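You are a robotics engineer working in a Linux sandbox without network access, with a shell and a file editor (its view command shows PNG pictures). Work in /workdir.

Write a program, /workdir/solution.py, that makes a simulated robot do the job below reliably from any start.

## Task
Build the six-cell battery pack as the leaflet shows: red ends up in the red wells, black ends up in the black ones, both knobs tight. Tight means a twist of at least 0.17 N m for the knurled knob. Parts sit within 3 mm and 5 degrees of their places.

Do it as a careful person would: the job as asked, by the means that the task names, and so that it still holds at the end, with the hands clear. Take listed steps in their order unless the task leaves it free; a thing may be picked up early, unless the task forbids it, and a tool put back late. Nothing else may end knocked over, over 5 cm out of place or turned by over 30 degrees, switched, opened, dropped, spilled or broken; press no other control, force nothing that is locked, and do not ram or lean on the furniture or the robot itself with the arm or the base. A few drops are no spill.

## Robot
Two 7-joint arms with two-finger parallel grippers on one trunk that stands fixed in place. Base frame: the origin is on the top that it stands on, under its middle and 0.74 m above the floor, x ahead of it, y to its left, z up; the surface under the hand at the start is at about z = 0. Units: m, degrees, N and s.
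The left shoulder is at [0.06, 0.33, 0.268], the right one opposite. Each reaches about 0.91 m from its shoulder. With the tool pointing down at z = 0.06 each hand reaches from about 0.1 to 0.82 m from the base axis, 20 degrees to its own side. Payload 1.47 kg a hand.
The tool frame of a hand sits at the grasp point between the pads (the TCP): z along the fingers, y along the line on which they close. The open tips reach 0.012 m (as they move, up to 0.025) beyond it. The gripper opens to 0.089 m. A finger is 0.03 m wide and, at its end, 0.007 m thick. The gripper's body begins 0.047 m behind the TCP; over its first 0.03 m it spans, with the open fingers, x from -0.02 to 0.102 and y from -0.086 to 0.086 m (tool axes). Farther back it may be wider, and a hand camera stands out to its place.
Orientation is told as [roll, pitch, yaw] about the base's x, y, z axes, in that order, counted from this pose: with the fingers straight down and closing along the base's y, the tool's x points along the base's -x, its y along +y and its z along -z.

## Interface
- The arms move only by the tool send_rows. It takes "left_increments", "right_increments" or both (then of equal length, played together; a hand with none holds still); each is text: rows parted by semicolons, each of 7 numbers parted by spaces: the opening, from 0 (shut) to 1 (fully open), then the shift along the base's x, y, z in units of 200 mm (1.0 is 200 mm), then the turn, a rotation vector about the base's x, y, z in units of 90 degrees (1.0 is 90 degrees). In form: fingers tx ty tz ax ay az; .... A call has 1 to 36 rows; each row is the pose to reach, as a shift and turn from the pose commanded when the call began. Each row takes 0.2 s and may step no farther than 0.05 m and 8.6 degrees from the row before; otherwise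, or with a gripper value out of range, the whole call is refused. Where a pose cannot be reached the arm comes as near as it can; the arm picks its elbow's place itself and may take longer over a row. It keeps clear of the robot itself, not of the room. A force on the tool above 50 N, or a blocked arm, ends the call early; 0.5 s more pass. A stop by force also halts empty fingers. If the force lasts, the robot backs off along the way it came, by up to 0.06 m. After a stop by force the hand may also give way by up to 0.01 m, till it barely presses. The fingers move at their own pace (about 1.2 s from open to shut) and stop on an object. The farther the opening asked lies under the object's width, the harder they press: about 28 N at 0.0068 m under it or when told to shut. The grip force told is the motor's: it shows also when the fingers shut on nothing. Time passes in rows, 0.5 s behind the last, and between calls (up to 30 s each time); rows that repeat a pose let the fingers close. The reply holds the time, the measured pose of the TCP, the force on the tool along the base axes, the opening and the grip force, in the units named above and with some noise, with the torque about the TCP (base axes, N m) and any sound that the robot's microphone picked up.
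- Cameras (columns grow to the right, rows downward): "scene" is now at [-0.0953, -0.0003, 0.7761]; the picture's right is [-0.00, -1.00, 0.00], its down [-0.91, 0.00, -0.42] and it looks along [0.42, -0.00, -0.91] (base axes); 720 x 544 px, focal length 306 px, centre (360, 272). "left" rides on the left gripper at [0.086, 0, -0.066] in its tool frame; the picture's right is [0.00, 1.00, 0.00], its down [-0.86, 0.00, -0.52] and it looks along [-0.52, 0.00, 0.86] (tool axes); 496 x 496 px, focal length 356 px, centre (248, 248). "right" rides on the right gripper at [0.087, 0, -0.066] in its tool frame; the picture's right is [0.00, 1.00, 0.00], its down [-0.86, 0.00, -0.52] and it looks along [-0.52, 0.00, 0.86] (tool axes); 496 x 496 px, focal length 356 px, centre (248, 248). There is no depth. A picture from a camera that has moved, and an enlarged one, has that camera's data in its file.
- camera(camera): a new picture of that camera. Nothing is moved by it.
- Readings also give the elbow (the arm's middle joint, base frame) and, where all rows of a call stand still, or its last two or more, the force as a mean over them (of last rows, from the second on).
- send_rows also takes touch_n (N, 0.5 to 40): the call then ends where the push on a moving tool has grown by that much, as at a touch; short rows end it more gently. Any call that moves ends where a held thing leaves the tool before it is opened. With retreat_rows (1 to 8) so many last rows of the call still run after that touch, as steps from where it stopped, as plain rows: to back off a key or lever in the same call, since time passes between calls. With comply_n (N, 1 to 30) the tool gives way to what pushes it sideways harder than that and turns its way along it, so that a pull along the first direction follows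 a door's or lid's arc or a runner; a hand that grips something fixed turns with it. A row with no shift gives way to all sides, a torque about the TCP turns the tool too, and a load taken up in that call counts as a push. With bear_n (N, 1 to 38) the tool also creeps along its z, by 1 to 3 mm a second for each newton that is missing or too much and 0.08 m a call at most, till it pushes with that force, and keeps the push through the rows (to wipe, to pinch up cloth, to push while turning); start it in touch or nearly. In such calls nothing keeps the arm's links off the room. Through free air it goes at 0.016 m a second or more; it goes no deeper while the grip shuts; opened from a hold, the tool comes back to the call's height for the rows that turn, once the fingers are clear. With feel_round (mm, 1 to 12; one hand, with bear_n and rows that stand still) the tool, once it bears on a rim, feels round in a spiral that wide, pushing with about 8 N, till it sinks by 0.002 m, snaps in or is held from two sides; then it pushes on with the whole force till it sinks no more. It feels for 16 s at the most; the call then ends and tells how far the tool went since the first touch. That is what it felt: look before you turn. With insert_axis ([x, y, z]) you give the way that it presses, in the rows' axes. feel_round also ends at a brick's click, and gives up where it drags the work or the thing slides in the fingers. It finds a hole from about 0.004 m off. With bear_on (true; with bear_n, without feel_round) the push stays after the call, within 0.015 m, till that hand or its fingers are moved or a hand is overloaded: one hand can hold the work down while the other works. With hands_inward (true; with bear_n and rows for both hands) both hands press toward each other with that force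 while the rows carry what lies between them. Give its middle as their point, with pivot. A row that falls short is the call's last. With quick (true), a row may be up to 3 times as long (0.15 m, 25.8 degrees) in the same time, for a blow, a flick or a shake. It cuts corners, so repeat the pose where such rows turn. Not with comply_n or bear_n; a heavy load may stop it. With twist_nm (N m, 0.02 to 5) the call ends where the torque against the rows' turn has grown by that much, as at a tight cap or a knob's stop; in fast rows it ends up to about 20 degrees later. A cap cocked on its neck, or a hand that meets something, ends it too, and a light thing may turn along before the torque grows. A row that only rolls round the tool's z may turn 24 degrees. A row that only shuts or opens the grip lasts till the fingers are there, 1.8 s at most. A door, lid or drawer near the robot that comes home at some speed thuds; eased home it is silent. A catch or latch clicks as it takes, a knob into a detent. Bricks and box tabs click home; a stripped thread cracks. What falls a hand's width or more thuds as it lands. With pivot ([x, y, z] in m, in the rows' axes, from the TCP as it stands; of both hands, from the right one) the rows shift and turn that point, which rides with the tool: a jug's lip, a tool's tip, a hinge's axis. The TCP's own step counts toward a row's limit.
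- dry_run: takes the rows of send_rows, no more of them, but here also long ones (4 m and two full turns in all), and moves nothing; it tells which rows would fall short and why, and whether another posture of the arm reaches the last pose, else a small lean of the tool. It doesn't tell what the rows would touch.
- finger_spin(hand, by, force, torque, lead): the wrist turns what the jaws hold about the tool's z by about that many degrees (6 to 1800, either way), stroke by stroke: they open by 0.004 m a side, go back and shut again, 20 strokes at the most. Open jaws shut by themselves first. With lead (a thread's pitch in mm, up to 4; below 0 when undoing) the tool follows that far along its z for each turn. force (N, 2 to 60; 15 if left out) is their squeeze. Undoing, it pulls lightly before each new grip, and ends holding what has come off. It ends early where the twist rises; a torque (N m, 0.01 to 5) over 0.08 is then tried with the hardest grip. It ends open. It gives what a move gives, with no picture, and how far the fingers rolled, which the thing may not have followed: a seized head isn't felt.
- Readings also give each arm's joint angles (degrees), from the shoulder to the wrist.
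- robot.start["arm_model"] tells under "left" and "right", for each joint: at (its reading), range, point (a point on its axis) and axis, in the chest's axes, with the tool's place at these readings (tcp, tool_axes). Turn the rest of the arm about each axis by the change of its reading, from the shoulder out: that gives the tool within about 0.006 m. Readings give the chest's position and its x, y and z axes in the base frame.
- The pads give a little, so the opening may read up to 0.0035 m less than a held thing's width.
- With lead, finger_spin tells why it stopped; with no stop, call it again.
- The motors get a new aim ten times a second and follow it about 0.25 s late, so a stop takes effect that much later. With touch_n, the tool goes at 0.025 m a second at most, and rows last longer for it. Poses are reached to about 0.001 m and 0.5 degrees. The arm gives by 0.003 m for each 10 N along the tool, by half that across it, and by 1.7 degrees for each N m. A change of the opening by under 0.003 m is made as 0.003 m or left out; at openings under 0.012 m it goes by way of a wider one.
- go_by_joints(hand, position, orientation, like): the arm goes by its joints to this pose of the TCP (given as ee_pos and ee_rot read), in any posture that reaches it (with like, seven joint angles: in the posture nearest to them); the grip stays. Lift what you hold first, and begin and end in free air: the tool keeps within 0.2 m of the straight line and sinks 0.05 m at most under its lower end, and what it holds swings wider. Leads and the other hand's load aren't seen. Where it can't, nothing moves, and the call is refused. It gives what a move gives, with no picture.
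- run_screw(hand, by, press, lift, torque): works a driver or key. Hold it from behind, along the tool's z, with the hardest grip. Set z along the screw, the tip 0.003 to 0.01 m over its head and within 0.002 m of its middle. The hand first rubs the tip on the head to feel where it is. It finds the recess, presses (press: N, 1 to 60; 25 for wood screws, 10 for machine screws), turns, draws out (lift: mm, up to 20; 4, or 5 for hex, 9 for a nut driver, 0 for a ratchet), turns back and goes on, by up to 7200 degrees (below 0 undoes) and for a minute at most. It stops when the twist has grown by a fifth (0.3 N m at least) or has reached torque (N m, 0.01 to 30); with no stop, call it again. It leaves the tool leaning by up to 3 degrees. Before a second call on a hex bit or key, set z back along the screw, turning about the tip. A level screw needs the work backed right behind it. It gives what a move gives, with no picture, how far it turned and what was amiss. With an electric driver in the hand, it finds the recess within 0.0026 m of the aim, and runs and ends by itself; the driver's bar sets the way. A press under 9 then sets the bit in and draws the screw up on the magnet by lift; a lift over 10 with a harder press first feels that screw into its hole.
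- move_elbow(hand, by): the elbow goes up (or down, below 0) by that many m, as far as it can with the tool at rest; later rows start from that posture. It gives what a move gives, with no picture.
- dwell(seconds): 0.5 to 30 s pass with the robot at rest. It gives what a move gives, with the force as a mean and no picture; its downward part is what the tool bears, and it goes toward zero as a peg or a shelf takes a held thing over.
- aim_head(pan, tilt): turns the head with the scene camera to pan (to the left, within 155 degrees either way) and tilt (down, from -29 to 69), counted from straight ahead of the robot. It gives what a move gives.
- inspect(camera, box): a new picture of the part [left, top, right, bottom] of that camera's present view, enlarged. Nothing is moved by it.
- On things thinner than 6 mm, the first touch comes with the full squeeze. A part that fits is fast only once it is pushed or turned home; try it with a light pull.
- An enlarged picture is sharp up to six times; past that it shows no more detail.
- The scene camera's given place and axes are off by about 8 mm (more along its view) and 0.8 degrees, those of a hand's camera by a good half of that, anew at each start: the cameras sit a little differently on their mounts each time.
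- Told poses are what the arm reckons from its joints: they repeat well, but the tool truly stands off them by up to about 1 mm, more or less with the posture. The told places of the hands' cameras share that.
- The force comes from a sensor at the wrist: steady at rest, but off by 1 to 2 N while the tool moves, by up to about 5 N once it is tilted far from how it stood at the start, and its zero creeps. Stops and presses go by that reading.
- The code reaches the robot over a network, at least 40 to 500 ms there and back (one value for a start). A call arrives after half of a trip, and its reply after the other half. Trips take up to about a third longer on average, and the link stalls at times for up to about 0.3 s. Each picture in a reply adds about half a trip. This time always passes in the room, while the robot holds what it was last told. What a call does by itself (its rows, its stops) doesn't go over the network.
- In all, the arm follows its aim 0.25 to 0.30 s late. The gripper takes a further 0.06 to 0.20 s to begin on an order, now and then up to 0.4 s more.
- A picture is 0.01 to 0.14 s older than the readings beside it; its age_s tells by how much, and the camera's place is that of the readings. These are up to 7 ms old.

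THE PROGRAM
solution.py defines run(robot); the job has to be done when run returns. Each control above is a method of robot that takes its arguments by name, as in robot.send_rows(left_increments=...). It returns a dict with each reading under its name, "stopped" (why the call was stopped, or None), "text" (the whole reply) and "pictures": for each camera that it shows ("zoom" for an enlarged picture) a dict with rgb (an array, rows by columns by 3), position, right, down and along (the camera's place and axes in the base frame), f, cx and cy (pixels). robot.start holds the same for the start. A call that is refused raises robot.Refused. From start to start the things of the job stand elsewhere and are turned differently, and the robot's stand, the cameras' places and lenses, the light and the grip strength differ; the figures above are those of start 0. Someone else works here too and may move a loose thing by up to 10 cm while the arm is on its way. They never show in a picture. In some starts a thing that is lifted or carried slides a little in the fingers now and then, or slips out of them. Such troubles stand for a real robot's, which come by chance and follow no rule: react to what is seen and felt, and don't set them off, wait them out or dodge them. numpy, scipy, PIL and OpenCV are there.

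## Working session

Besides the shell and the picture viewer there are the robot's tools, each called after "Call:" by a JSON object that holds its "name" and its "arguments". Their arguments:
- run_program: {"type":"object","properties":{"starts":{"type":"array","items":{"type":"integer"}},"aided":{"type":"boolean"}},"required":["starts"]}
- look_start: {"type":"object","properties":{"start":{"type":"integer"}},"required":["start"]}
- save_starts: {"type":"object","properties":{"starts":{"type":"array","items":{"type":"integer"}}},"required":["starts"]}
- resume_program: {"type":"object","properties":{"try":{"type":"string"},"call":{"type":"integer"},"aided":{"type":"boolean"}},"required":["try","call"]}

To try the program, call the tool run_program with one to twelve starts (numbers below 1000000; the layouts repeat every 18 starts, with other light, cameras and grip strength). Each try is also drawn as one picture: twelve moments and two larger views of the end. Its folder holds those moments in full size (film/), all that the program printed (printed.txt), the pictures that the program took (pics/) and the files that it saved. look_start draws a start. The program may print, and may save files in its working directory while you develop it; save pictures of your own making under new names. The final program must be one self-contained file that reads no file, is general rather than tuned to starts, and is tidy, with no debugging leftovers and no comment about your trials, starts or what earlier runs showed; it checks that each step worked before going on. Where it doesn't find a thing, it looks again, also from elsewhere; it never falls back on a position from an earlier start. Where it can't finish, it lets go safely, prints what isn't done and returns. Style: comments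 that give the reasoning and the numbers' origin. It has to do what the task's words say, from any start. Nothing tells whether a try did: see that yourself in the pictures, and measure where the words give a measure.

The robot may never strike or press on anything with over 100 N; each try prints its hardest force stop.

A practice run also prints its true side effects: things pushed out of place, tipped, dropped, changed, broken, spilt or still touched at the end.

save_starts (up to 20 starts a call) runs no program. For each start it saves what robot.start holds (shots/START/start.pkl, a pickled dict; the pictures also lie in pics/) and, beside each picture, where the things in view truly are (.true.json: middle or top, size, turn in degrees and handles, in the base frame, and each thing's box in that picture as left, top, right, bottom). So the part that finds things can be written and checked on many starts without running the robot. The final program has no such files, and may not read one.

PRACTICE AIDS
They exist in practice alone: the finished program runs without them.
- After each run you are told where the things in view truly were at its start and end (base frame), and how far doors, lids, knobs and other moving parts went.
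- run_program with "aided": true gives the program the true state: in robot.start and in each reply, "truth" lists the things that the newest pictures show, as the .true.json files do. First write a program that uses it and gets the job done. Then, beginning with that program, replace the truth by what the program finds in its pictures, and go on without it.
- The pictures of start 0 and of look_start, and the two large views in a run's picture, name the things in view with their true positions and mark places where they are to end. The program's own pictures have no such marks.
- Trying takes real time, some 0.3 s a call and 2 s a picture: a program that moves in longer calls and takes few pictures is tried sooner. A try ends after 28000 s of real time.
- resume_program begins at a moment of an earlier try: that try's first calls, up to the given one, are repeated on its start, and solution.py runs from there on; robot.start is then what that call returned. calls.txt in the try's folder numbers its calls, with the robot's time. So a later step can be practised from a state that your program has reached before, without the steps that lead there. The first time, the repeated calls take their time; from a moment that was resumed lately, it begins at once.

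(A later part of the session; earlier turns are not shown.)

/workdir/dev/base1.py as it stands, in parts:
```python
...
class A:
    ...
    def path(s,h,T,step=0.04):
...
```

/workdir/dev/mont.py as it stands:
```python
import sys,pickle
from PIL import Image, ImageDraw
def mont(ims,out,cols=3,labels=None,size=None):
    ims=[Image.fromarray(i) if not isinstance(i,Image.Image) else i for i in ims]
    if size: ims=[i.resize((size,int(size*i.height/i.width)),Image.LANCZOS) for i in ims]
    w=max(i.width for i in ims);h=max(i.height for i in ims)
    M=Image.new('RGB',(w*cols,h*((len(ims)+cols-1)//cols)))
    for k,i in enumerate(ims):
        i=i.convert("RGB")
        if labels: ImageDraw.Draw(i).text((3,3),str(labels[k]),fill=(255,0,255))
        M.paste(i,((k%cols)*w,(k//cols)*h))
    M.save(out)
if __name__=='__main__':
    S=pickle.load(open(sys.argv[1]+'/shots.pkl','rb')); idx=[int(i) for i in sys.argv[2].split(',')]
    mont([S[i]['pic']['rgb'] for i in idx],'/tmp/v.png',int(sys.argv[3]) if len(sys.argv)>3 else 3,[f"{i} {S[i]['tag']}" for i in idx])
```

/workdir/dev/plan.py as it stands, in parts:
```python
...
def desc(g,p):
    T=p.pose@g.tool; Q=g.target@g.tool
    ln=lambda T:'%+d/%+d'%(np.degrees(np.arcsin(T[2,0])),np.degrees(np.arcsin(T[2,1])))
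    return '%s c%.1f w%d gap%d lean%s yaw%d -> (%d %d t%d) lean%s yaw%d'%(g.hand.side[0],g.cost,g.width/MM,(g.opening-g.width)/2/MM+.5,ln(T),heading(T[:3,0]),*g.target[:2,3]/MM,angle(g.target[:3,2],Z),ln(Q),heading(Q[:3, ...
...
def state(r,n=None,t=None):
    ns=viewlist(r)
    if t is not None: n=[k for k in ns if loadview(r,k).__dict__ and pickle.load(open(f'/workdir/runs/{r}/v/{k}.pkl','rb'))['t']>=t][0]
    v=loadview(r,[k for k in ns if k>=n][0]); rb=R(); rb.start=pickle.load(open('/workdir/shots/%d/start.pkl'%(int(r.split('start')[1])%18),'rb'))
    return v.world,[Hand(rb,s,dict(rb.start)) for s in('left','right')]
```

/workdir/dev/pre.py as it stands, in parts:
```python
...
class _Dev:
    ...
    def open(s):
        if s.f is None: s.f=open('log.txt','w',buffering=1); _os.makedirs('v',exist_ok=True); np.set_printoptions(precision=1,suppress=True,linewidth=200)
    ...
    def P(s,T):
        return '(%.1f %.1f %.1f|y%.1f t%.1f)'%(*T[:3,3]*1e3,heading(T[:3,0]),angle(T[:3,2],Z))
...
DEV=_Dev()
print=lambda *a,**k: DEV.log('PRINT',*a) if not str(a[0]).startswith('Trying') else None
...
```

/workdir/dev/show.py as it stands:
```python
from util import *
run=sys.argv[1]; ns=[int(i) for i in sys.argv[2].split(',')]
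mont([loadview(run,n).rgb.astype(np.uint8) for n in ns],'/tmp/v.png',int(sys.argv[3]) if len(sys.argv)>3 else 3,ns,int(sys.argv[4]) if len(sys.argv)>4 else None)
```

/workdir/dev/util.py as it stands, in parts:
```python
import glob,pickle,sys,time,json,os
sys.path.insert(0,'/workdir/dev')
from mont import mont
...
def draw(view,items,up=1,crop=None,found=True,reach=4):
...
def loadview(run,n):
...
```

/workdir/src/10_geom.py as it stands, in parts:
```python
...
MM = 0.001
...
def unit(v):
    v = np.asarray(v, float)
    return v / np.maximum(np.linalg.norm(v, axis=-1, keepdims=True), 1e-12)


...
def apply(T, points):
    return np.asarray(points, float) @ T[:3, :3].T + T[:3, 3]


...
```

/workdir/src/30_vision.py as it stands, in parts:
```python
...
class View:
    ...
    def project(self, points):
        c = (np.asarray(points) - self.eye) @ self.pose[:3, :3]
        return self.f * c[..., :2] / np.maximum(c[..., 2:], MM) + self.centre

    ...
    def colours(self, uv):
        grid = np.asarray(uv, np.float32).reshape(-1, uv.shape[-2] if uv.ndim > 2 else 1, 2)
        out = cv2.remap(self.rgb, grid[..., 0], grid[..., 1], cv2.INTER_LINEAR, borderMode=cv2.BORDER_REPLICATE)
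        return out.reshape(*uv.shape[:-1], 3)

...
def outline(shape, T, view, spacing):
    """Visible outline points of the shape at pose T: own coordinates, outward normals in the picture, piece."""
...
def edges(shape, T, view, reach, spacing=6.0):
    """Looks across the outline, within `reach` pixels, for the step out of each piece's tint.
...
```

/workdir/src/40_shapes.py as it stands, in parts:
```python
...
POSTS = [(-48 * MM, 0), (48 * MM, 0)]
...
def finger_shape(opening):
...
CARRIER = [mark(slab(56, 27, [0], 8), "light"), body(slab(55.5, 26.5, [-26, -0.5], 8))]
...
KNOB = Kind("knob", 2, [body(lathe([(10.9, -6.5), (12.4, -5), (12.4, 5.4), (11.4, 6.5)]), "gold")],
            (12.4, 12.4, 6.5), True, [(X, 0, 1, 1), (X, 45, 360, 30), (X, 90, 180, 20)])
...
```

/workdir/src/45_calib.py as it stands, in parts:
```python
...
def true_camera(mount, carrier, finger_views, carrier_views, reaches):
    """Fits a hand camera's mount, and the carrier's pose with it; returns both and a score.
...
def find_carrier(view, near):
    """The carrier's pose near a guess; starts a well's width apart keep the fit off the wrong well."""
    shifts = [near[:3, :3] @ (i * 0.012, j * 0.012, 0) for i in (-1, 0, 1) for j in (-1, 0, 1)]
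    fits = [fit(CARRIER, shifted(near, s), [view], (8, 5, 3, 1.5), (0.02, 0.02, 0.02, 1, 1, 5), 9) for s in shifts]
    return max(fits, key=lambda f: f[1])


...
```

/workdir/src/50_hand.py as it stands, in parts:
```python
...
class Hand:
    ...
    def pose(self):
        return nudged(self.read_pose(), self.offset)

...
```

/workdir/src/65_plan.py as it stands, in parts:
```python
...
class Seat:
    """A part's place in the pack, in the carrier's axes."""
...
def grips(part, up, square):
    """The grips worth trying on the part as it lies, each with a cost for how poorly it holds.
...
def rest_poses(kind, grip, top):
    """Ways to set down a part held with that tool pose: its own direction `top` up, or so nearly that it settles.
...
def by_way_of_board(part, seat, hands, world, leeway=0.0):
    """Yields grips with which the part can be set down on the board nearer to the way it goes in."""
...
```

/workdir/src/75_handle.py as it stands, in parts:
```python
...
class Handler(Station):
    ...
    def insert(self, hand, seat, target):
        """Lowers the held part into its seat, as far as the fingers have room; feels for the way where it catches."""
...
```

View /tmp/v.png

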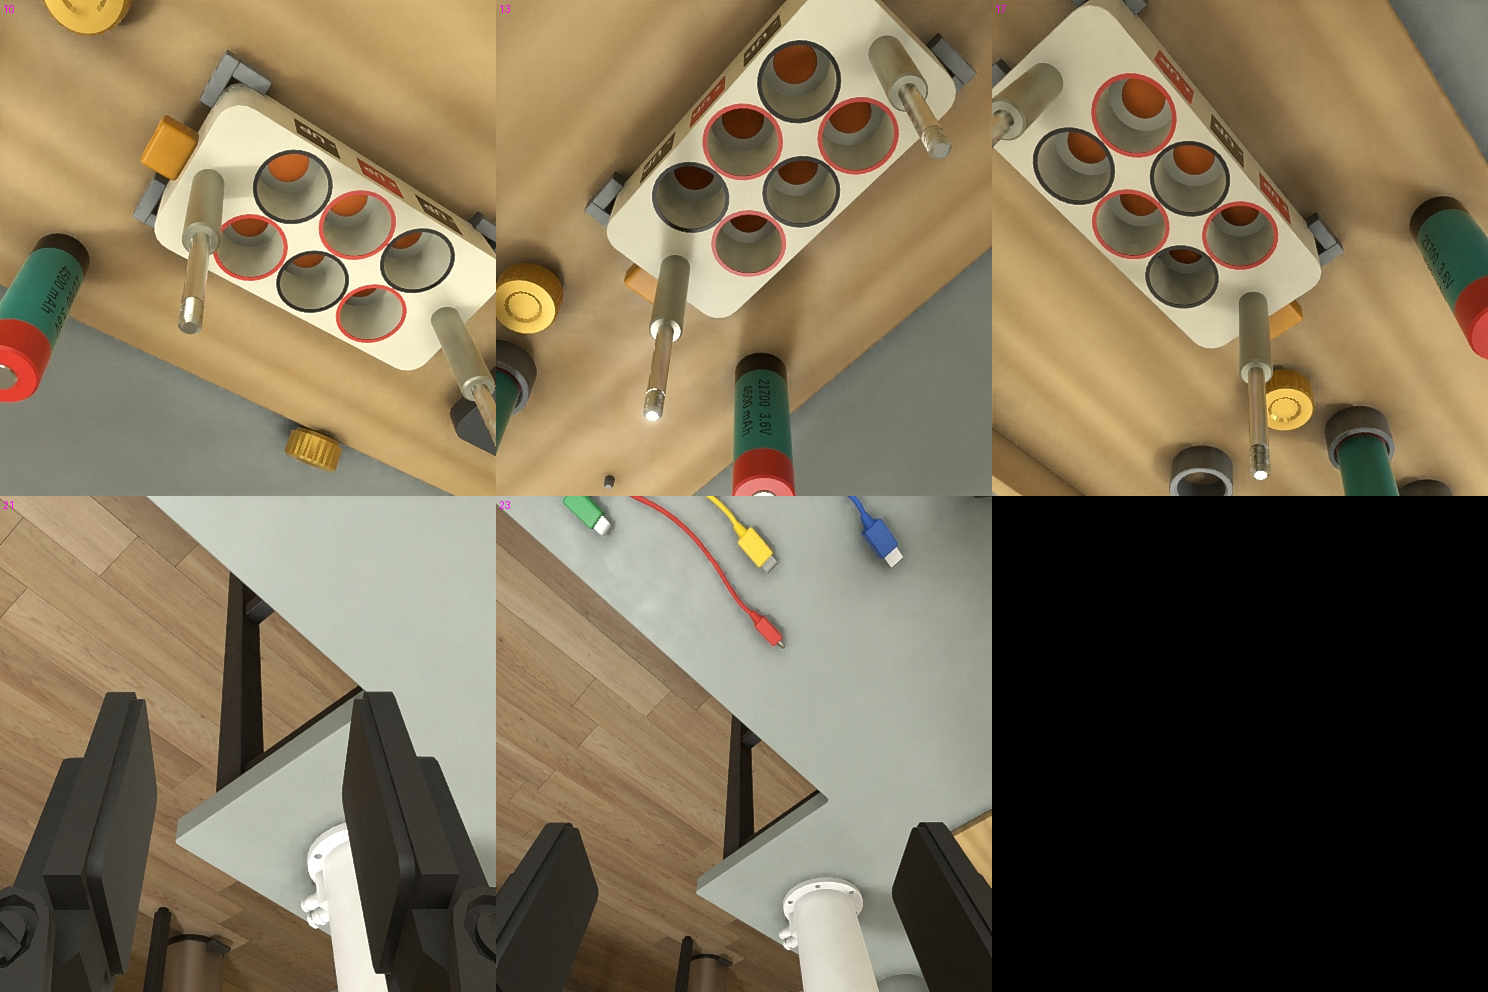

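```bash
cd /workdir; export OMP_NUM_THREADS=1; cat > /tmp/c1.py <<'E'
import sys; sys.path.insert(0,'/workdir/dev')
from util import *
r='020_start45'
cv=[loadview(r,n) for n in (10,13,17)]; fv=[loadview(r,n) for n in (21,23)]
for v in fv: v.fingers=[]
F=[(v,finger_shape(v.opening)) for v in fv]
w=cv[0].world
tries=[true_camera(pose(None,z*Z),w.carrier,F,[],(9,6,4,2.5,1.5)) for z in (-9*MM,0,9*MM)]
print([t[2] for t in tries])
mount=max(tries,key=lambda t:t[2])[0]
cv[-1].pose=cv[-1].told@mount
c=find_carrier(cv[-1],w.carrier)[0]
mount,c,s=true_camera(mount,c,F,cv,(5,3,2,1.2,0.8)); print(s)
for v,shape in F+[(v,CARRIER) for v in cv]:
    T=c if shape is CARRIER else v.tool
    p,n,f,wt=edges(shape,T,v,2.5); miss=((f-v.project(apply(T,p)))*n).sum(1)
    print(v.n,((wt>0)&(abs(miss)<1.5)).mean(),(wt>0).mean())
E
python3 /tmp/c1.py; grep -n "844.0" -B6 -A40 runs/020_start27/log.txt | cut -c1-190 | grep -v "send_rows" | head -40
```

```text
[np.float64(0.9514563106796117), np.float64(0.9514563106796117), np.float64(0.9514563106796117)]
0.5815384615384616
21 0.978021978021978 0.978021978021978
23 0.9509803921568627 0.9509803921568627
10 0.6075581395348837 0.6453488372093024
13 0.5876923076923077 0.6307692307692307
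17 0.6097560975609756 0.6310975609756098
539- 841.1     .415 view left
540- 841.1 held d[-0.4  0.   0.1] r[ 0.1  0.2 -0. ] 0.91 | loose d[-0.5  0.   0.1] r[ 0.1  0.2 -0. ] 0.92
542: 844.0 TROUBLE the left arm was stopped on its way: stopped in row 10 (left hand): the held thing left the tool; the commanded pose is now the measured one
544- 850.1     .418 view scene
545- 850.1 hole 1.02
546- 850.1 hole 0.98
547- 850.1     .419 view scene
548- 850.1     .420 view scene
549- 850.1 survey co(483.2 174.2 4.4|y89.1 t180.0) kn(346.9 125.0 18.3|y1.4 t0.0) kn(221.1 -43.6 12.4|y-2.3 t43.9)
551- 858.4     .422 view left
555- 872.4     .426 view left
556- 872.4 TROUBLE the cover is not where it was seen
559- 881.0     .429 view scene
560- 881.0 hole 1.01
561- 881.0 hole 1.01
562- 881.0     .430 view scene
563- 881.0     .431 view scene
564- 881.0 survey kn(223.6 -44.4 6.4|y-0.7 t0.0) kn(346.8 124.9 18.3|y0.6 t0.0)
565- 881.0     .432 view scene
566- 881.0 hole 0.98
567- 881.0 hole 1.00
568- 881.0     .433 view scene
569- 881.0     .434 view scene
570- 881.0 survey kn(223.5 -44.4 6.5|y0.2 t0.0) kn(347.0 125.0 18.2|y1.4 t0.0)
571- 881.0     .435 view scene
572- 881.0 hole 0.98
573- 881.0 hole 1.00
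574- 881.0     .436 view scene
575- 881.0     .437 view scene
576- 881.0     .438 view scene
577- 881.0     .439 view scene
578- 881.0 survey kn(223.6 -44.5 6.4|y-0.6 t0.0) kn(346.9 124.9 18.2|y1.3 t0.0)
580- 894.8     .441 view left
```

```bash
cd /workdir; export OMP_NUM_THREADS=1; cat >> /tmp/c1.py <<'E'
mont([draw(v,[(CARRIER,c)],1,reach=2.5) for v in cv],'/tmp/v.png',3)
for v in cv:
    p,n,f,wt=edges(CARRIER,c,v,2.5); own=outline(CARRIER,c,v,6.0)[2]
    print([(k,round((wt[own==k]>0).mean(),2)) for k in sorted(set(own))])
    print(v.colours(v.project(apply(c,np.array([[0,0,0],[0.05,0.018,0],[0,-0.04,-0.026],[0,0.04,-0.026]])))))
E
rm -f /tmp/v.png; python3 /tmp/c1.py | tail -16
```

```text
17 0.6097560975609756 0.6310975609756098
[(np.int64(0), np.float64(0.54)), (np.int64(3), np.float64(0.23)), (np.int64(4), np.float64(0.1)), (np.int64(5), np.float64(0.95)), (np.int64(6), np.float64(1.0)), (np.int64(7), np.float64(1.0)), (np.int64(8), np.float64(1.0))]
[[146.031 115.828  97.938]
 [147.289 141.711 115.945]
 [242.125 232.133 197.008]
 [170.156 138.656  88.734]]
[(np.int64(0), np.float64(0.53)), (np.int64(3), np.float64(0.0)), (np.int64(4), np.float64(0.08)), (np.int64(5), np.float64(1.0)), (np.int64(6), np.float64(1.0)), (np.int64(7), np.float64(1.0)), (np.int64(8), np.float64(1.0))]
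[[205.75  157.047 144.094]
 [ 93.754  44.848  13.844]
 [129.062 105.213  73.375]
 [154.812 126.812  83.406]]
[(np.int64(0), np.float64(0.51)), (np.int64(3), np.float64(0.06)), (np.int64(4), np.float64(0.0)), (np.int64(5), np.float64(1.0)), (np.int64(6), np.float64(1.0)), (np.int64(7), np.float64(1.0)), (np.int64(8), np.float64(1.0))]
[[170.492 111.985  96.146]
 [ 93.938  88.938  69.469]
 [118.016  95.016  65.719]
 [202.842 191.904 159.436]]
```

View /tmp/v.png

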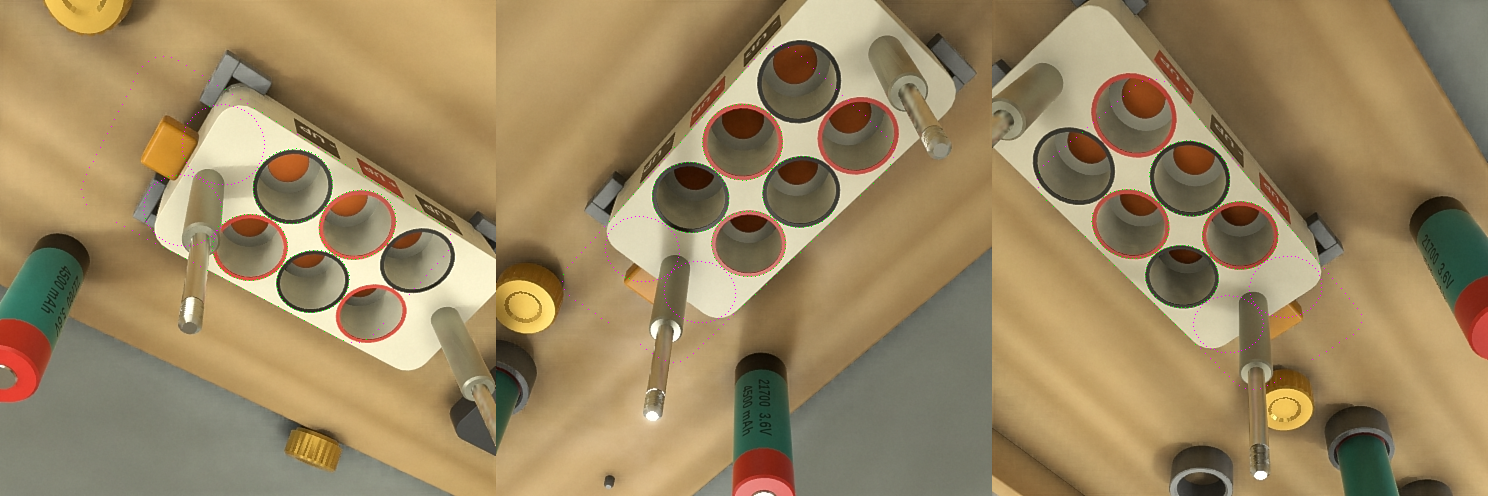

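```bash
cd /workdir; export OMP_NUM_THREADS=1; rm -f /tmp/v.png; python3 dev/show.py 020_start27 415,418,419,441,422,426 3; sed -n 530,543p runs/020_start27/log.txt | cut -c1-200; python3 - <<'E'
import pickle
d=pickle.load(open('/workdir/runs/020_start27/v/418.pkl','rb'))
for t in d['truth']:
    if 'cover' in t.get('name',''): print(t)
E
```

```text
 824.0 DIRECT cover l c4.6 w53 gap6 at[ 0.  0. 22.] lean+0/+0 yaw-89 -> (319 19 t0) lean+0/+0 yaw-90
 831.2     .408 l send_rows x31  (299.2 -130.6 127.7|y-89.8 t179.8) op 66.0 g 0 F [-0.3 -0.4  0. ] M [ 6. -6.  1.] q [ 13  26  55 113 -26  54  -9] e0.52 
 834.6     .409 l send_rows x4 {'touch_n': 5} (300.0 -130.1 62.4|y-89.8 t179.8) op 66.0 g 0 F [-0.3 -0.4 -0.6] M [ 8. -7.  2.] q [ 17  33  49 115 -35  48  -4] e0.49 
 834.6     .410 view left
 834.6 confirm d[-0.1 -0.   0.1] r[-0.  -0.  -0.2] 0.92
 835.9     .411 l send_rows x2  (300.2 -130.7 62.3|y-89.8 t179.8) op 66.0 g 0 F [-0.3  0.  -0.1] M [ 1. -6.  2.] q [ 17  33  49 115 -35  48  -4] e0.49 
 837.9     .412 l send_rows x7 {'touch_n': 3.5} (300.3 -130.7 46.5|y-89.8 t179.8) op 66.0 g 0 F [-0.6  0.   0. ] M [  2. -11.   1.] q [ 18  35  48 115 -36  46  -3] e0.49 
 839.9     .413 l send_rows x3  (300.3 -130.7 46.7|y-89.8 t179.9) op 52.8 g 27 F [-0.6 -0.2  0.1] M [  3. -11.   2.] q [ 18  35  48 115 -36  46  -3] e0.49 
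 841.1     .414 l send_rows x3  (300.2 -131.0 62.8|y-89.8 t179.9) op 52.8 g 28 F [-0.4 -0.1 -0.7] M [ 4. -9.  1.] q [ 17  33  49 115 -34  48  -4] e0.49 
 841.1     .415 view left
 841.1 held d[-0.4  0.   0.1] r[ 0.1  0.2 -0. ] 0.91 | loose d[-0.5  0.   0.1] r[ 0.1  0.2 -0. ] 0.92
 844.0     .416 l send_rows x12  (315.9 -12.8 150.6|y-90.0 t179.9) op 15.6 g 2 F [ 0.   0.1 -0.1] M [ 0. -1.  1.] q [-16  -6  69 133   7  49 -42] e0.56 stopped in row 10 (left hand): the held thing le
 844.0 TROUBLE the left arm was stopped on its way: stopped in row 10 (left hand): the held thing left the tool; the commanded pose is now the measured one
 850.1     .417 l send_rows x27  (279.2 730.9 299.2|y45.0 t179.9) op 0.0 g 16 F [-0.1  0.1  0. ] M [ 0. -3.  2.] q [-62  -4   0 110   0  74 -16] e0.56 
{'name': 'pack cover', 'centre': [0.366, -0.053, 0.06], 'size': [0.11, 0.053, 0.01], 'yaw': -46.0, 'tilt': 55, 'foot_top_z': [0.012, 0.108]}
```

View /tmp/v.png

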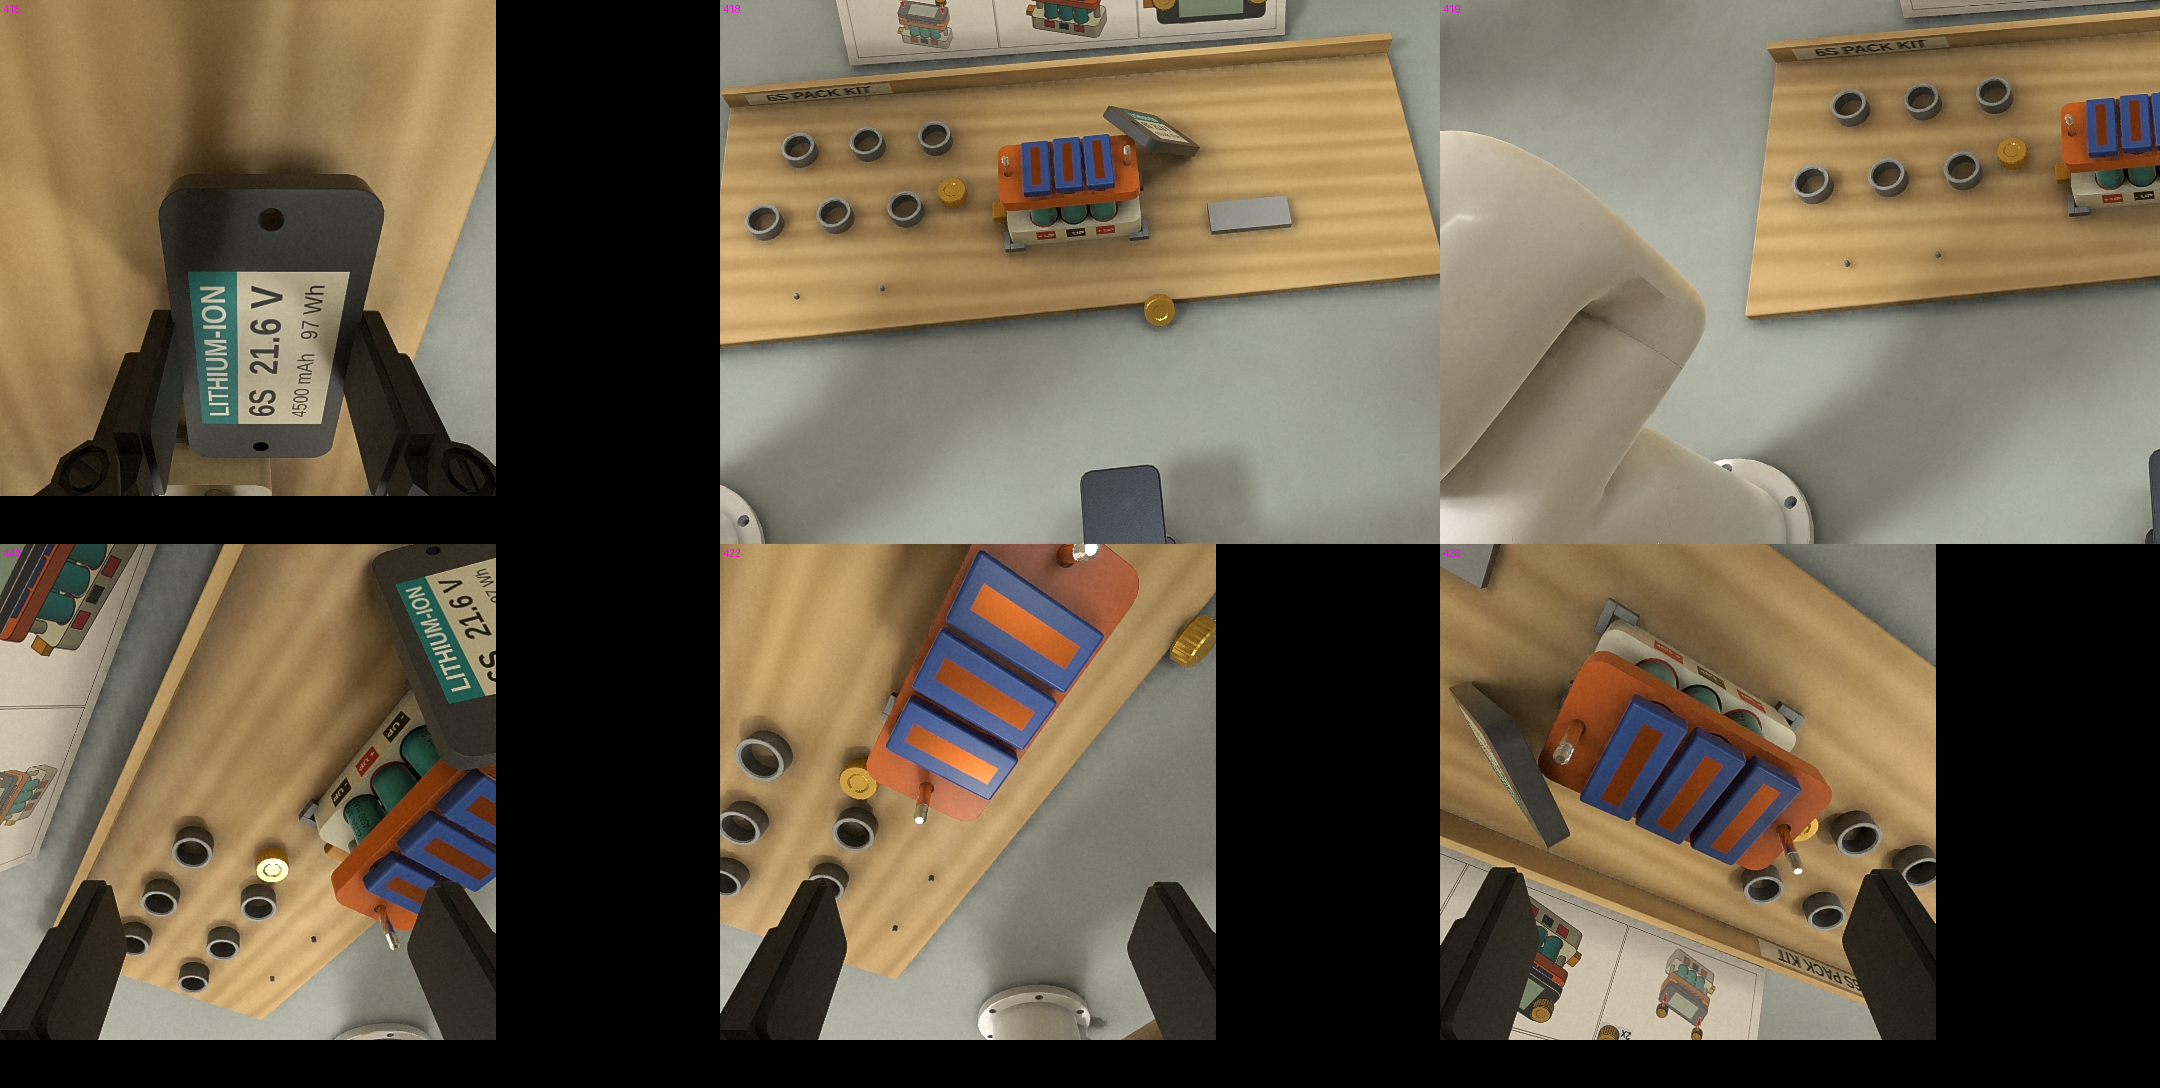

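```bash
cd /workdir; export OMP_NUM_THREADS=1; awk '$1>=1370 && $1<=1445' runs/020_start25/log.txt | grep -v "send_rows\|view" | cut -c1-260; cat > /tmp/k1.py <<'E'
import sys; sys.path.insert(0,'/workdir/dev')
from plan import *
w,hands=state('020_start25',t=1440)
p=[p for p in w.loose if p.kind is KNOB][0]; print(DEV.P(p.pose))
seat=Seat('k',KNOB,POSTS[1],77,5)
t=time.time()
for g in itertools.islice(by_way_of_board(p,seat,hands,w),30): print(desc(g,p))
print(time.time()-t)
import collections
for g in grips(p,1,False)[::40]:
    top=unit(-g.tool[:3,2]*[1,1,0]+1e-9)
    print(round(g.cost,1),g.width,np.round(g.tool[:3,1],2),np.round(g.tool[:3,2],2),np.round(g.tool[:3,3]*1e3),[round(c,1) for c,R in rest_poses(KNOB,g,top)])
E
python3 /tmp/k1.py | head -70
```

```text
1383.2 hole 0.37
1383.2 examined knob (352.7 -133.1 18.5|y-23.9 t180.0) 0.90 was (351.4 -130.9 19.1|y-23.2 t168.0)
1383.2 STAGE knob r c6.4 w24 gap6 at[-0.  0. 22.] lean+0/+0 yaw-44 -> (351 -130 t180) lean+0/+0 yaw-51
1397.0 confirm d[ 0.1 -0.2 -0. ] r[-0.  0.  0.] 0.89
1404.1 held d[-0.3 -0.   0.1] r[0.  0.2 0. ] 0.97 | loose d[-0.8 -0.   0.6] r[ 0.  -0.5 -0. ] 1.00
1410.0 held d[-0.   0.   0.1] r[ 0. -0.  0.] 0.96 | loose d[-0.7  0.   0.9] r[-0.  -1.7  0. ] 0.97
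1414.8 set down at d[-0.5 -0.8 -0.1] r[0.  0.  0.1]
1426.0     .583 r go_by_joints x1 {'hand': 'right', 'position': [0.2787, -0.7299, 0.2988], 'orientation': [-0.1, 0.0, 134.6], 'like': [-61.31639472580749, -4.4889898702967885, 0.0, 110.30232399529231, 0.11489889219675432, 74.0869768291462, -15.988571500806302]
1442.7 hole 0.27
1442.7 examined knob (350.4 -131.0 18.7|y2.4 t180.0) 0.85 was (350.6 -131.3 18.4|y-29.9 t180.0)
1442.7 STAGE knob r c6.4 w24 gap6 at[ 0. -0. 22.] lean+0/+0 yaw-44 -> (351 -130 t180) lean+0/+0 yaw-47
(350.6 -131.3 18.4|y-29.9 t180.0)
r c6.4 w24 gap6 lean+0/+0 yaw105 -> (351 -130 t180) lean+0/+0 yaw-45
r c7.4 w24 gap6 lean-9/+0 yaw-29 -> (351 -150 t180) lean-9/+0 yaw59
r c7.6 w24 gap6 lean+9/+0 yaw104 -> (351 -150 t180) lean+9/+0 yaw-45
l c8.3 w24 gap6 lean+0/+0 yaw-59 -> (351 -130 t180) lean+0/+0 yaw-60
l c9.3 w24 gap6 lean-9/+0 yaw-59 -> (351 -130 t180) lean-9/+0 yaw-60
l c9.9 w24 gap6 lean+9/+0 yaw-60 -> (351 -130 t180) lean+10/+0 yaw0
r c7.4 w24 gap6 lean-9/+0 yaw30 -> (351 -150 t180) lean-10/+0 yaw59
r c7.6 w24 gap6 lean+9/+0 yaw-30 -> (351 -130 t180) lean+10/+0 yaw89
l c9.3 w24 gap6 lean-9/+0 yaw-14 -> (351 -130 t180) lean-9/+0 yaw-75
l c9.5 w24 gap6 lean+9/+0 yaw-60 -> (351 -130 t180) lean+10/+0 yaw0
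r c8.7 w24 gap6 lean-9/+0 yaw60 -> (351 -170 t180) lean-10/+0 yaw59
r c8.8 w24 gap6 lean+9/+0 yaw104 -> (351 -150 t180) lean+9/+0 yaw-45
l c10.5 w24 gap6 lean-9/+0 yaw-59 -> (351 -130 t180) lean-9/+0 yaw-60
l c10.8 w24 gap6 lean+9/+0 yaw-60 -> (351 -150 t180) lean+10/+0 yaw-60
r c8.6 w24 gap6 lean-19/+0 yaw45 -> (351 -150 t168) lean-8/+0 yaw45
r c8.8 w24 gap6 lean+19/+0 yaw89 -> (351 -130 t168) lean+7/+0 yaw90
l c10.6 w24 gap6 lean-19/+0 yaw-75 -> (351 -130 t168) lean-7/+0 yaw-44
l c10.6 w24 gap6 lean+19/+0 yaw-74 -> (351 -130 t168) lean+8/+0 yaw-74
r c8.3 w24 gap6 lean-19/+0 yaw45 -> (351 -150 t168) lean-8/+0 yaw45
r c8.4 w24 gap6 lean+19/+0 yaw89 -> (351 -130 t168) lean+7/+0 yaw90
l c10.2 w24 gap6 lean-19/+0 yaw-75 -> (351 -130 t168) lean-7/+0 yaw-74
l c10.3 w24 gap6 lean+19/+0 yaw-74 -> (351 -130 t168) lean+8/+0 yaw-74
r c8.3 w24 gap6 lean-19/+0 yaw45 -> (351 -170 t180) lean-20/+0 yaw74
r c8.6 w24 gap6 lean+19/+0 yaw89 -> (351 -130 t180) lean+19/+0 yaw89
l c10.3 w24 gap6 lean-19/+0 yaw-75 -> (351 -130 t180) lean-19/+0 yaw-75
l c10.7 w24 gap6 lean+19/+0 yaw-74 -> (351 -170 t180) lean+20/+0 yaw-75
r c9.1 w24 gap6 lean-29/+0 yaw-135 -> (351 -150 t156) lean-5/+0 yaw45
r c9.3 w24 gap6 lean+29/+0 yaw74 -> (351 -130 t156) lean+5/+0 yaw-44
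l c11.0 w24 gap6 lean-29/+0 yaw-90 -> (351 -130 t156) lean-5/+0 yaw-59
l c11.3 w24 gap6 lean+29/+0 yaw-119 -> (351 -130 t156) lean+6/+0 yaw-29
12.897015571594238
1.3 0.024800000000000003 [-0.5   0.87 -0.  ] [0. 0. 1.] [ -0.  -0. -11.] []
1.4 0.024800000000000003 [ 0.5   0.87 -0.  ] [ 0. -0.  1.] [ -0.   0. -17.] []
1.4 0.024800000000000003 [ 0.5   0.87 -0.  ] [ 0. -0.  1.] [ -3.   2. -11.] []
1.5 0.024800000000000003 [ 0.26  0.97 -0.  ] [-0.17  0.04  0.98] [  2.  -0. -11.] []
1.6 0.024800000000000003 [-0.  1.  0.] [0. 0. 1.] [ -4.  -0. -17.] []
1.6 0.024800000000000003 [-0.26  0.97 -0.  ] [0. 0. 1.] [ -8.  -2. -11.] []
1.6 0.024800000000000003 [-0.5   0.87  0.  ] [-0.15 -0.09  0.98] [  3.   1. -17.] []
1.6 0.024800000000000003 [ 0.71  0.71 -0.  ] [-0.12  0.12  0.98] [  2.  -2. -17.] []
1.7 0.024800000000000003 [-0.  1.  0.] [-0.17 -0.    0.98] [ -2.  -0. -12.] []
1.7 0.024800000000000003 [0.97 0.26 0.  ] [-0.05  0.17  0.98] [ -1.   2. -12.] []
1.7 0.024800000000000003 [-0.  1.  0.] [0. 0. 1.] [ -8.  -0. -17.] []
1.7 0.024800000000000003 [-0.  1.  0.] [0. 0. 1.] [ -0.  -0. -20.] []
1.8 0.024800000000000003 [ 0.26  0.97 -0.  ] [-0.33  0.09  0.94] [  4.  -1. -10.] []
1.8 0.024800000000000003 [-0.26  0.97  0.  ] [-0.17 -0.05  0.98] [ -1.  -0. -18.] []
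1.8 0.024800000000000003 [1. 0. 0.] [-0.    0.17  0.98] [ -0.   1. -18.] []
1.9 0.024800000000000003 [-0.5   0.87  0.  ] [-0.15 -0.09  0.98] [ -5.  -3. -12.] []
1.9 0.024800000000000003 [ 0.97 -0.26 -0.  ] [0.04 0.17 0.98] [  2.   6. -12.] []
1.9 0.024800000000000003 [ 0.71  0.71 -0.  ] [-0.12  0.12  0.98] [ -4.   4. -12.] []
1.9 0.024800000000000003 [0.26 0.97 0.  ] [ 0. -0.  1.] [ -4.   1. -20.] []
1.9 0.024800000000000003 [ 0. -1.  0.] [-0.34 -0.    0.94] [  6.   0. -16.] []
1.9 0.024800000000000003 [-0.71  0.71  0.  ] [-0.24 -0.24  0.94] [ -0.  -0. -12.] []
1.9 0.024800000000000003 [ 0.26  0.97 -0.  ] [-0.33  0.09  0.94] [ -0.   0. -12.] []
1.9 0.024800000000000003 [ 0.87  0.5  -0.  ] [-0.17  0.3   0.94] [ -0.   0. -12.] []
2.0 0.024800000000000003 [-0.  1.  0.] [-0.17 -0.    0.98] [ -5.  -0. -18.] []
2.0 0.024800000000000003 [0.97 0.26 0.  ] [-0.05  0.17  0.98] [ -1.   5. -18.] []
2.0 0.024800000000000003 [-0.  1.  0.] [-0.17 -0.    0.98] [  3.   0. -20.] []
2.0 0.024800000000000003 [-0.26  0.97 -0.  ] [-0.48 -0.13  0.87] [ 5.  1. -9.] []
2.0 0.024800000000000003 [-0.5   0.87 -0.  ] [0. 0. 1.] [ -7.  -4. -20.] []
2.0 0.024800000000000003 [0.71 0.71 0.  ] [ 0. -0.  1.] [ -6.   6. -20.] []
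2.1 0.024800000000000003 [ 0. -1.  0.] [-0.34 -0.    0.94] [ 10.   0. -14.] []
2.1 0.024800000000000003 [0.97 0.26 0.  ] [-0.09  0.33  0.94] [  1.  -2. -17.] []
2.1 0.024800000000000003 [-0.26  0.97 -0.  ] [-0.33 -0.09  0.94] [ -4.  -1. -13.] []
2.1 0.024800000000000003 [-1. -0. -0.] [ 0.   -0.34  0.94] [  0.  -4. -13.] []
2.1 0.024800000000000003 [-0.5   0.87  0.  ] [-0.15 -0.09  0.98] [ -0.  -0. -20.] []
2.1 0.024800000000000003 [ 0.97 -0.26  0.  ] [-0.04 -0.17  0.98] [  2.   7. -19.] []
2.1 0.024800000000000003 [ 0.71  0.71 -0.  ] [-0.12  0.12  0.98] [ -0.   0. -20.] []
2.1 0.024800000000000003 [ 0.26  0.97 -0.  ] [-0.48  0.13  0.87] [  8.  -2. -14.] []
2.2 0.024800000000000003 [ 0.5   0.87 -0.  ] [ 0. -0.  1.] [ -0.   0. -22.] []Traceback (most recent call last):
  File "/tmp/k1.py", line 12, in <module>
    print(round(g.cost,1),g.width,np.round(g.tool[:3,1],2),np.round(g.tool[:3,2],2),np.round(g.tool[:3,3]*1e3),[round(c,1) for c,R in rest_poses(KNOB,g,top)])
    ~~~~~^^^^^^^^^^^^^^^^^^^^^^^^^^^^^^^^^^^^^^^^^^^^^^^^^^^^^^^^^^^^^^^^^^^^^^^^^^^^^^^^^^^^^^^^^^^^^^^^^^^^^^^^^^^^^^^^^^^^^^^^^^^^^^^^^^^^^^^^^^^^^^^^^^^^^
BrokenPipeError: [Errno 32] Broken pipe
```

```bash
cd /workdir; awk '$1>=225 && $1<=345' runs/020_start39/log.txt | grep -v "view scene\|hole" | cut -c1-250
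```

```text
 227.1     .96 l send_rows x26  (186.3 147.7 219.1|y-60.1 t179.6) op 88.8 g 0 F [ 0.  -0.4 -0.5] M [ 7. -1.  1.] q [ 11 -65  33 157  30  85 -38] e0.43 
 227.1     .97 view left
 230.1     .98 l send_rows x11  (282.8 233.2 290.0|y-0.3 t179.9) op 88.8 g 0 F [ 0.  -0.4 -0.7] M [7. 0. 1.] q [-21 -57  28 144  23  90  -5] e0.47 
 230.1     .99 view left
 230.1 examined cell (136.7 232.3 10.2|y-94.0 t90.1) 0.88 was (135.9 233.3 10.0|y-93.8 t89.9)
 239.4     .100 l send_rows x20  (279.5 730.5 299.4|y45.0 t179.7) op 88.8 g 0 F [-0.5 -0.6 -0.2] M [ 9. -7.  1.] q [-56  -4  -5 110  -1  74 -16] e0.56 
 239.4     .101 dry right hand would fall short: row 10, 11, 12 (row 10: the arm would meet the other arm; short by 0.019 m and 1.0 degrees; another posture of the arm reaches the last pose)
 239.4 STAGE cell l c9.3 w21 gap6 at[-0.  0. 24.] lean-29/+0 yaw-3 -> (349 20 t101) lean-18/+0 yaw-49
 246.3     .104 l send_rows x30  (149.0 230.2 301.9|y-4.0 t151.0) op 32.7 g 0 F [-0.2 -0.5 -0.3] M [ 8.  0. -5.] q [-12 -54  24 141  18 119  -2] e0.48 stopped in row 26 (left hand): the arm was blocked (arm near the robot's body) stops so far: 1
 246.3 TROUBLE the left arm was stopped on its way: stopped in row 26 (left hand): the arm was blocked (arm near the robot's body); the commanded pose is now the measured one
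 251.6     .105 l send_rows x23  (279.8 730.7 299.9|y45.2 t179.8) op 32.7 g 0 F [ 0.  -0.3 -0.3] M [5. 0. 0.] q [-49  -4 -12 110  -1  74 -15] e0.56  stops so far: 1
 251.6 survey co(250.7 -130.9 23.1|y-89.9 t0.0) gr(355.0 -130.1 17.8|y90.2 t0.0) ce(136.0 233.3 10.1|y-93.8 t89.8) ce(354.0 260.7 47.0|y2.6 t180.0) ce(354.1 200.6 47.0|y-3.8 t180.0) ce(284.3 165.4 47.2|y-2.1 t180.0) br(166.6 -115.2 6.4|y1.2 t0.0) br(
 261.1     .109 l send_rows x26  (186.3 146.0 220.2|y-60.1 t179.9) op 88.8 g 0 F [ 0.  -0.4 -0.4] M [6. 0. 1.] q [ 16 -62  30 158  26  82 -33] e0.45  stops so far: 1
 261.1     .110 view left
 264.2     .111 l send_rows x11  (282.9 233.6 290.3|y0.3 t179.7) op 88.8 g 0 F [ 0.2 -0.5 -0.6] M [8. 3. 1.] q [-15 -54  25 144  20  88  -1] e0.48  stops so far: 1
 264.2     .112 view left
 264.2 examined cell (136.6 232.3 10.5|y-94.0 t90.2) 0.87 was (136.0 233.3 10.1|y-93.8 t89.8)
 273.4     .113 l send_rows x20  (280.2 729.8 299.6|y44.9 t179.8) op 88.8 g 0 F [-0.1 -0.5 -0.4] M [ 8. -1.  0.] q [-48  -4 -13 110  -1  74 -16] e0.56  stops so far: 1
 273.4     .114 dry right hand would fall short: row 10, 11, 12, 13 (row 10: the arm would meet the other arm; short by 0.028 m and 1.0 degrees; another posture of the arm reaches the last pose)
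 273.4 STAGE cell l c9.3 w21 gap6 at[ 0.  0. 24.] lean-30/+0 yaw-3 -> (349 0 t101) lean-18/+0 yaw-67
 280.0     .117 l send_rows x30  (152.7 231.1 302.4|y-3.3 t150.9) op 33.2 g 0 F [-0.1 -0.4 -0.3] M [ 7.  1. -3.] q [-12 -53  24 141  18 119  -1] e0.48 stopped in row 26 (left hand): the arm was blocked (arm near the robot's body) stops so far: 2
 280.0 TROUBLE the left arm was stopped on its way: stopped in row 26 (left hand): the arm was blocked (arm near the robot's body); the commanded pose is now the measured one
 285.3     .118 l send_rows x23  (279.4 730.4 299.9|y45.4 t179.6) op 33.2 g 0 F [-0.1  0.  -0.3] M [ 0. -1.  0.] q [-48  -4 -12 110  -1  75 -15] e0.56  stops so far: 2
 285.3 survey co(250.7 -130.9 23.2|y-89.9 t0.0) gr(354.9 -130.1 17.9|y90.2 t0.0) ce(136.0 233.3 10.0|y-93.8 t89.8) ce(354.0 260.7 47.0|y3.6 t180.0) ce(354.1 200.6 47.0|y-3.8 t180.0) ce(284.3 165.4 47.2|y-2.0 t180.0) br(166.6 -115.2 6.4|y1.2 t0.0) br(
 294.7     .122 l send_rows x26  (185.9 146.4 219.6|y-60.2 t179.5) op 88.8 g 0 F [ 0.1 -0.6 -0.5] M [9. 1. 1.] q [ 17 -63  30 158  26  82 -33] e0.44  stops so far: 2
 294.7     .123 view left
 297.8     .124 l send_rows x11  (282.7 233.7 290.1|y-0.2 t179.8) op 88.8 g 0 F [ 0.  -0.6 -0.3] M [ 9. -1.  1.] q [-15 -55  24 144  20  88  -1] e0.48  stops so far: 2
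 297.8     .125 view left
 297.8 examined cell (136.8 232.3 10.6|y-94.0 t90.3) 0.86 was (136.0 233.3 10.0|y-93.8 t89.8)
 297.8 STAGE cell l c9.2 w21 gap6 at[ 0. -0. 24.] lean-29/+0 yaw-4 -> (349 20 t101) lean-18/+0 yaw-63
 305.9     .128 l send_rows x15  (149.6 230.4 302.8|y-4.4 t150.1) op 32.7 g 0 F [-0.1 -0.4 -0.6] M [ 6.  4. -3.] q [-10 -52  23 141  18 119   0] e0.49 stopped in row 12 (left hand): the arm was blocked (arm near the robot's body) stops so far: 3
 305.9 TROUBLE the left arm was stopped on its way: stopped in row 12 (left hand): the arm was blocked (arm near the robot's body); the commanded pose is now the measured one
 311.2     .129 l send_rows x23  (280.1 730.8 299.7|y44.8 t179.9) op 32.7 g 0 F [ 0.1 -0.3 -0.4] M [5. 1. 0.] q [-47  -4 -14 110  -1  74 -16] e0.56  stops so far: 3
 311.2 survey co(250.7 -130.9 23.1|y-89.9 t0.0) gr(354.9 -130.1 17.9|y90.2 t0.0) ce(136.0 233.3 10.0|y-93.8 t89.9) ce(354.0 260.7 47.0|y3.3 t180.0) ce(354.1 200.6 47.0|y-2.3 t180.0) ce(284.3 165.4 47.2|y-1.9 t180.0) br(166.6 -115.2 6.5|y1.2 t0.0) br(
 320.5     .133 l send_rows x25  (304.4 198.2 160.0|y-120.1 t179.8) op 88.8 g 0 F [ 0.3 -0.2 -0.1] M [3. 6. 0.] q [ 16 -35  12 160   8  55 -99] e0.54  stops so far: 3
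 320.5     .134 view left
 325.2     .135 l send_rows x19  (318.9 165.8 159.8|y-0.1 t179.8) op 88.8 g 0 F [ 0.  -0.4 -0.3] M [5. 0. 1.] q [-10 -36  41 154  27  58  10] e0.53  stops so far: 3
 325.2     .136 view left
 325.2 examined cell (284.5 164.9 47.5|y-0.8 t180.0) 0.83 was (284.3 165.4 47.2|y-1.9 t180.0)
 325.2 STAGE cell l c8.7 w21 gap6 at[ 0.  0. 27.] lean-30/+0 yaw-75 -> (349 0 t101) lean+48/+0 yaw-105
 336.9     .139 l send_rows x13  (287.5 151.5 122.0|y-74.9 t149.9) op 32.7 g 0 F [ 0.2 -0.4 -0.2] M [7. 6. 5.] q [ -6  -6  54 140 -10  71 -23] e0.56  stops so far: 3
 336.9     .140 view left
 336.9 confirm d[-0.   0.5  0. ] r[-0.   0.  -0.2] 0.78
 341.6     .141 l send_rows x19 {'touch_n': 3.5} (287.7 152.1 70.8|y-75.0 t149.9) op 32.7 g 0 F [ 0.2 -0.5 -0.1] M [7. 5. 4.] q [ -6   6  54 142 -20  64 -13] e0.56  stops so far: 3
 343.2     .142 l send_rows x3  (287.8 152.0 70.9|y-75.0 t149.9) op 21.3 g 28 F [ 0.2 -0.3  0.2] M [10.  6.  5.] q [ -6   6  54 142 -20  64 -13] e0.56  stops so far: 3
```

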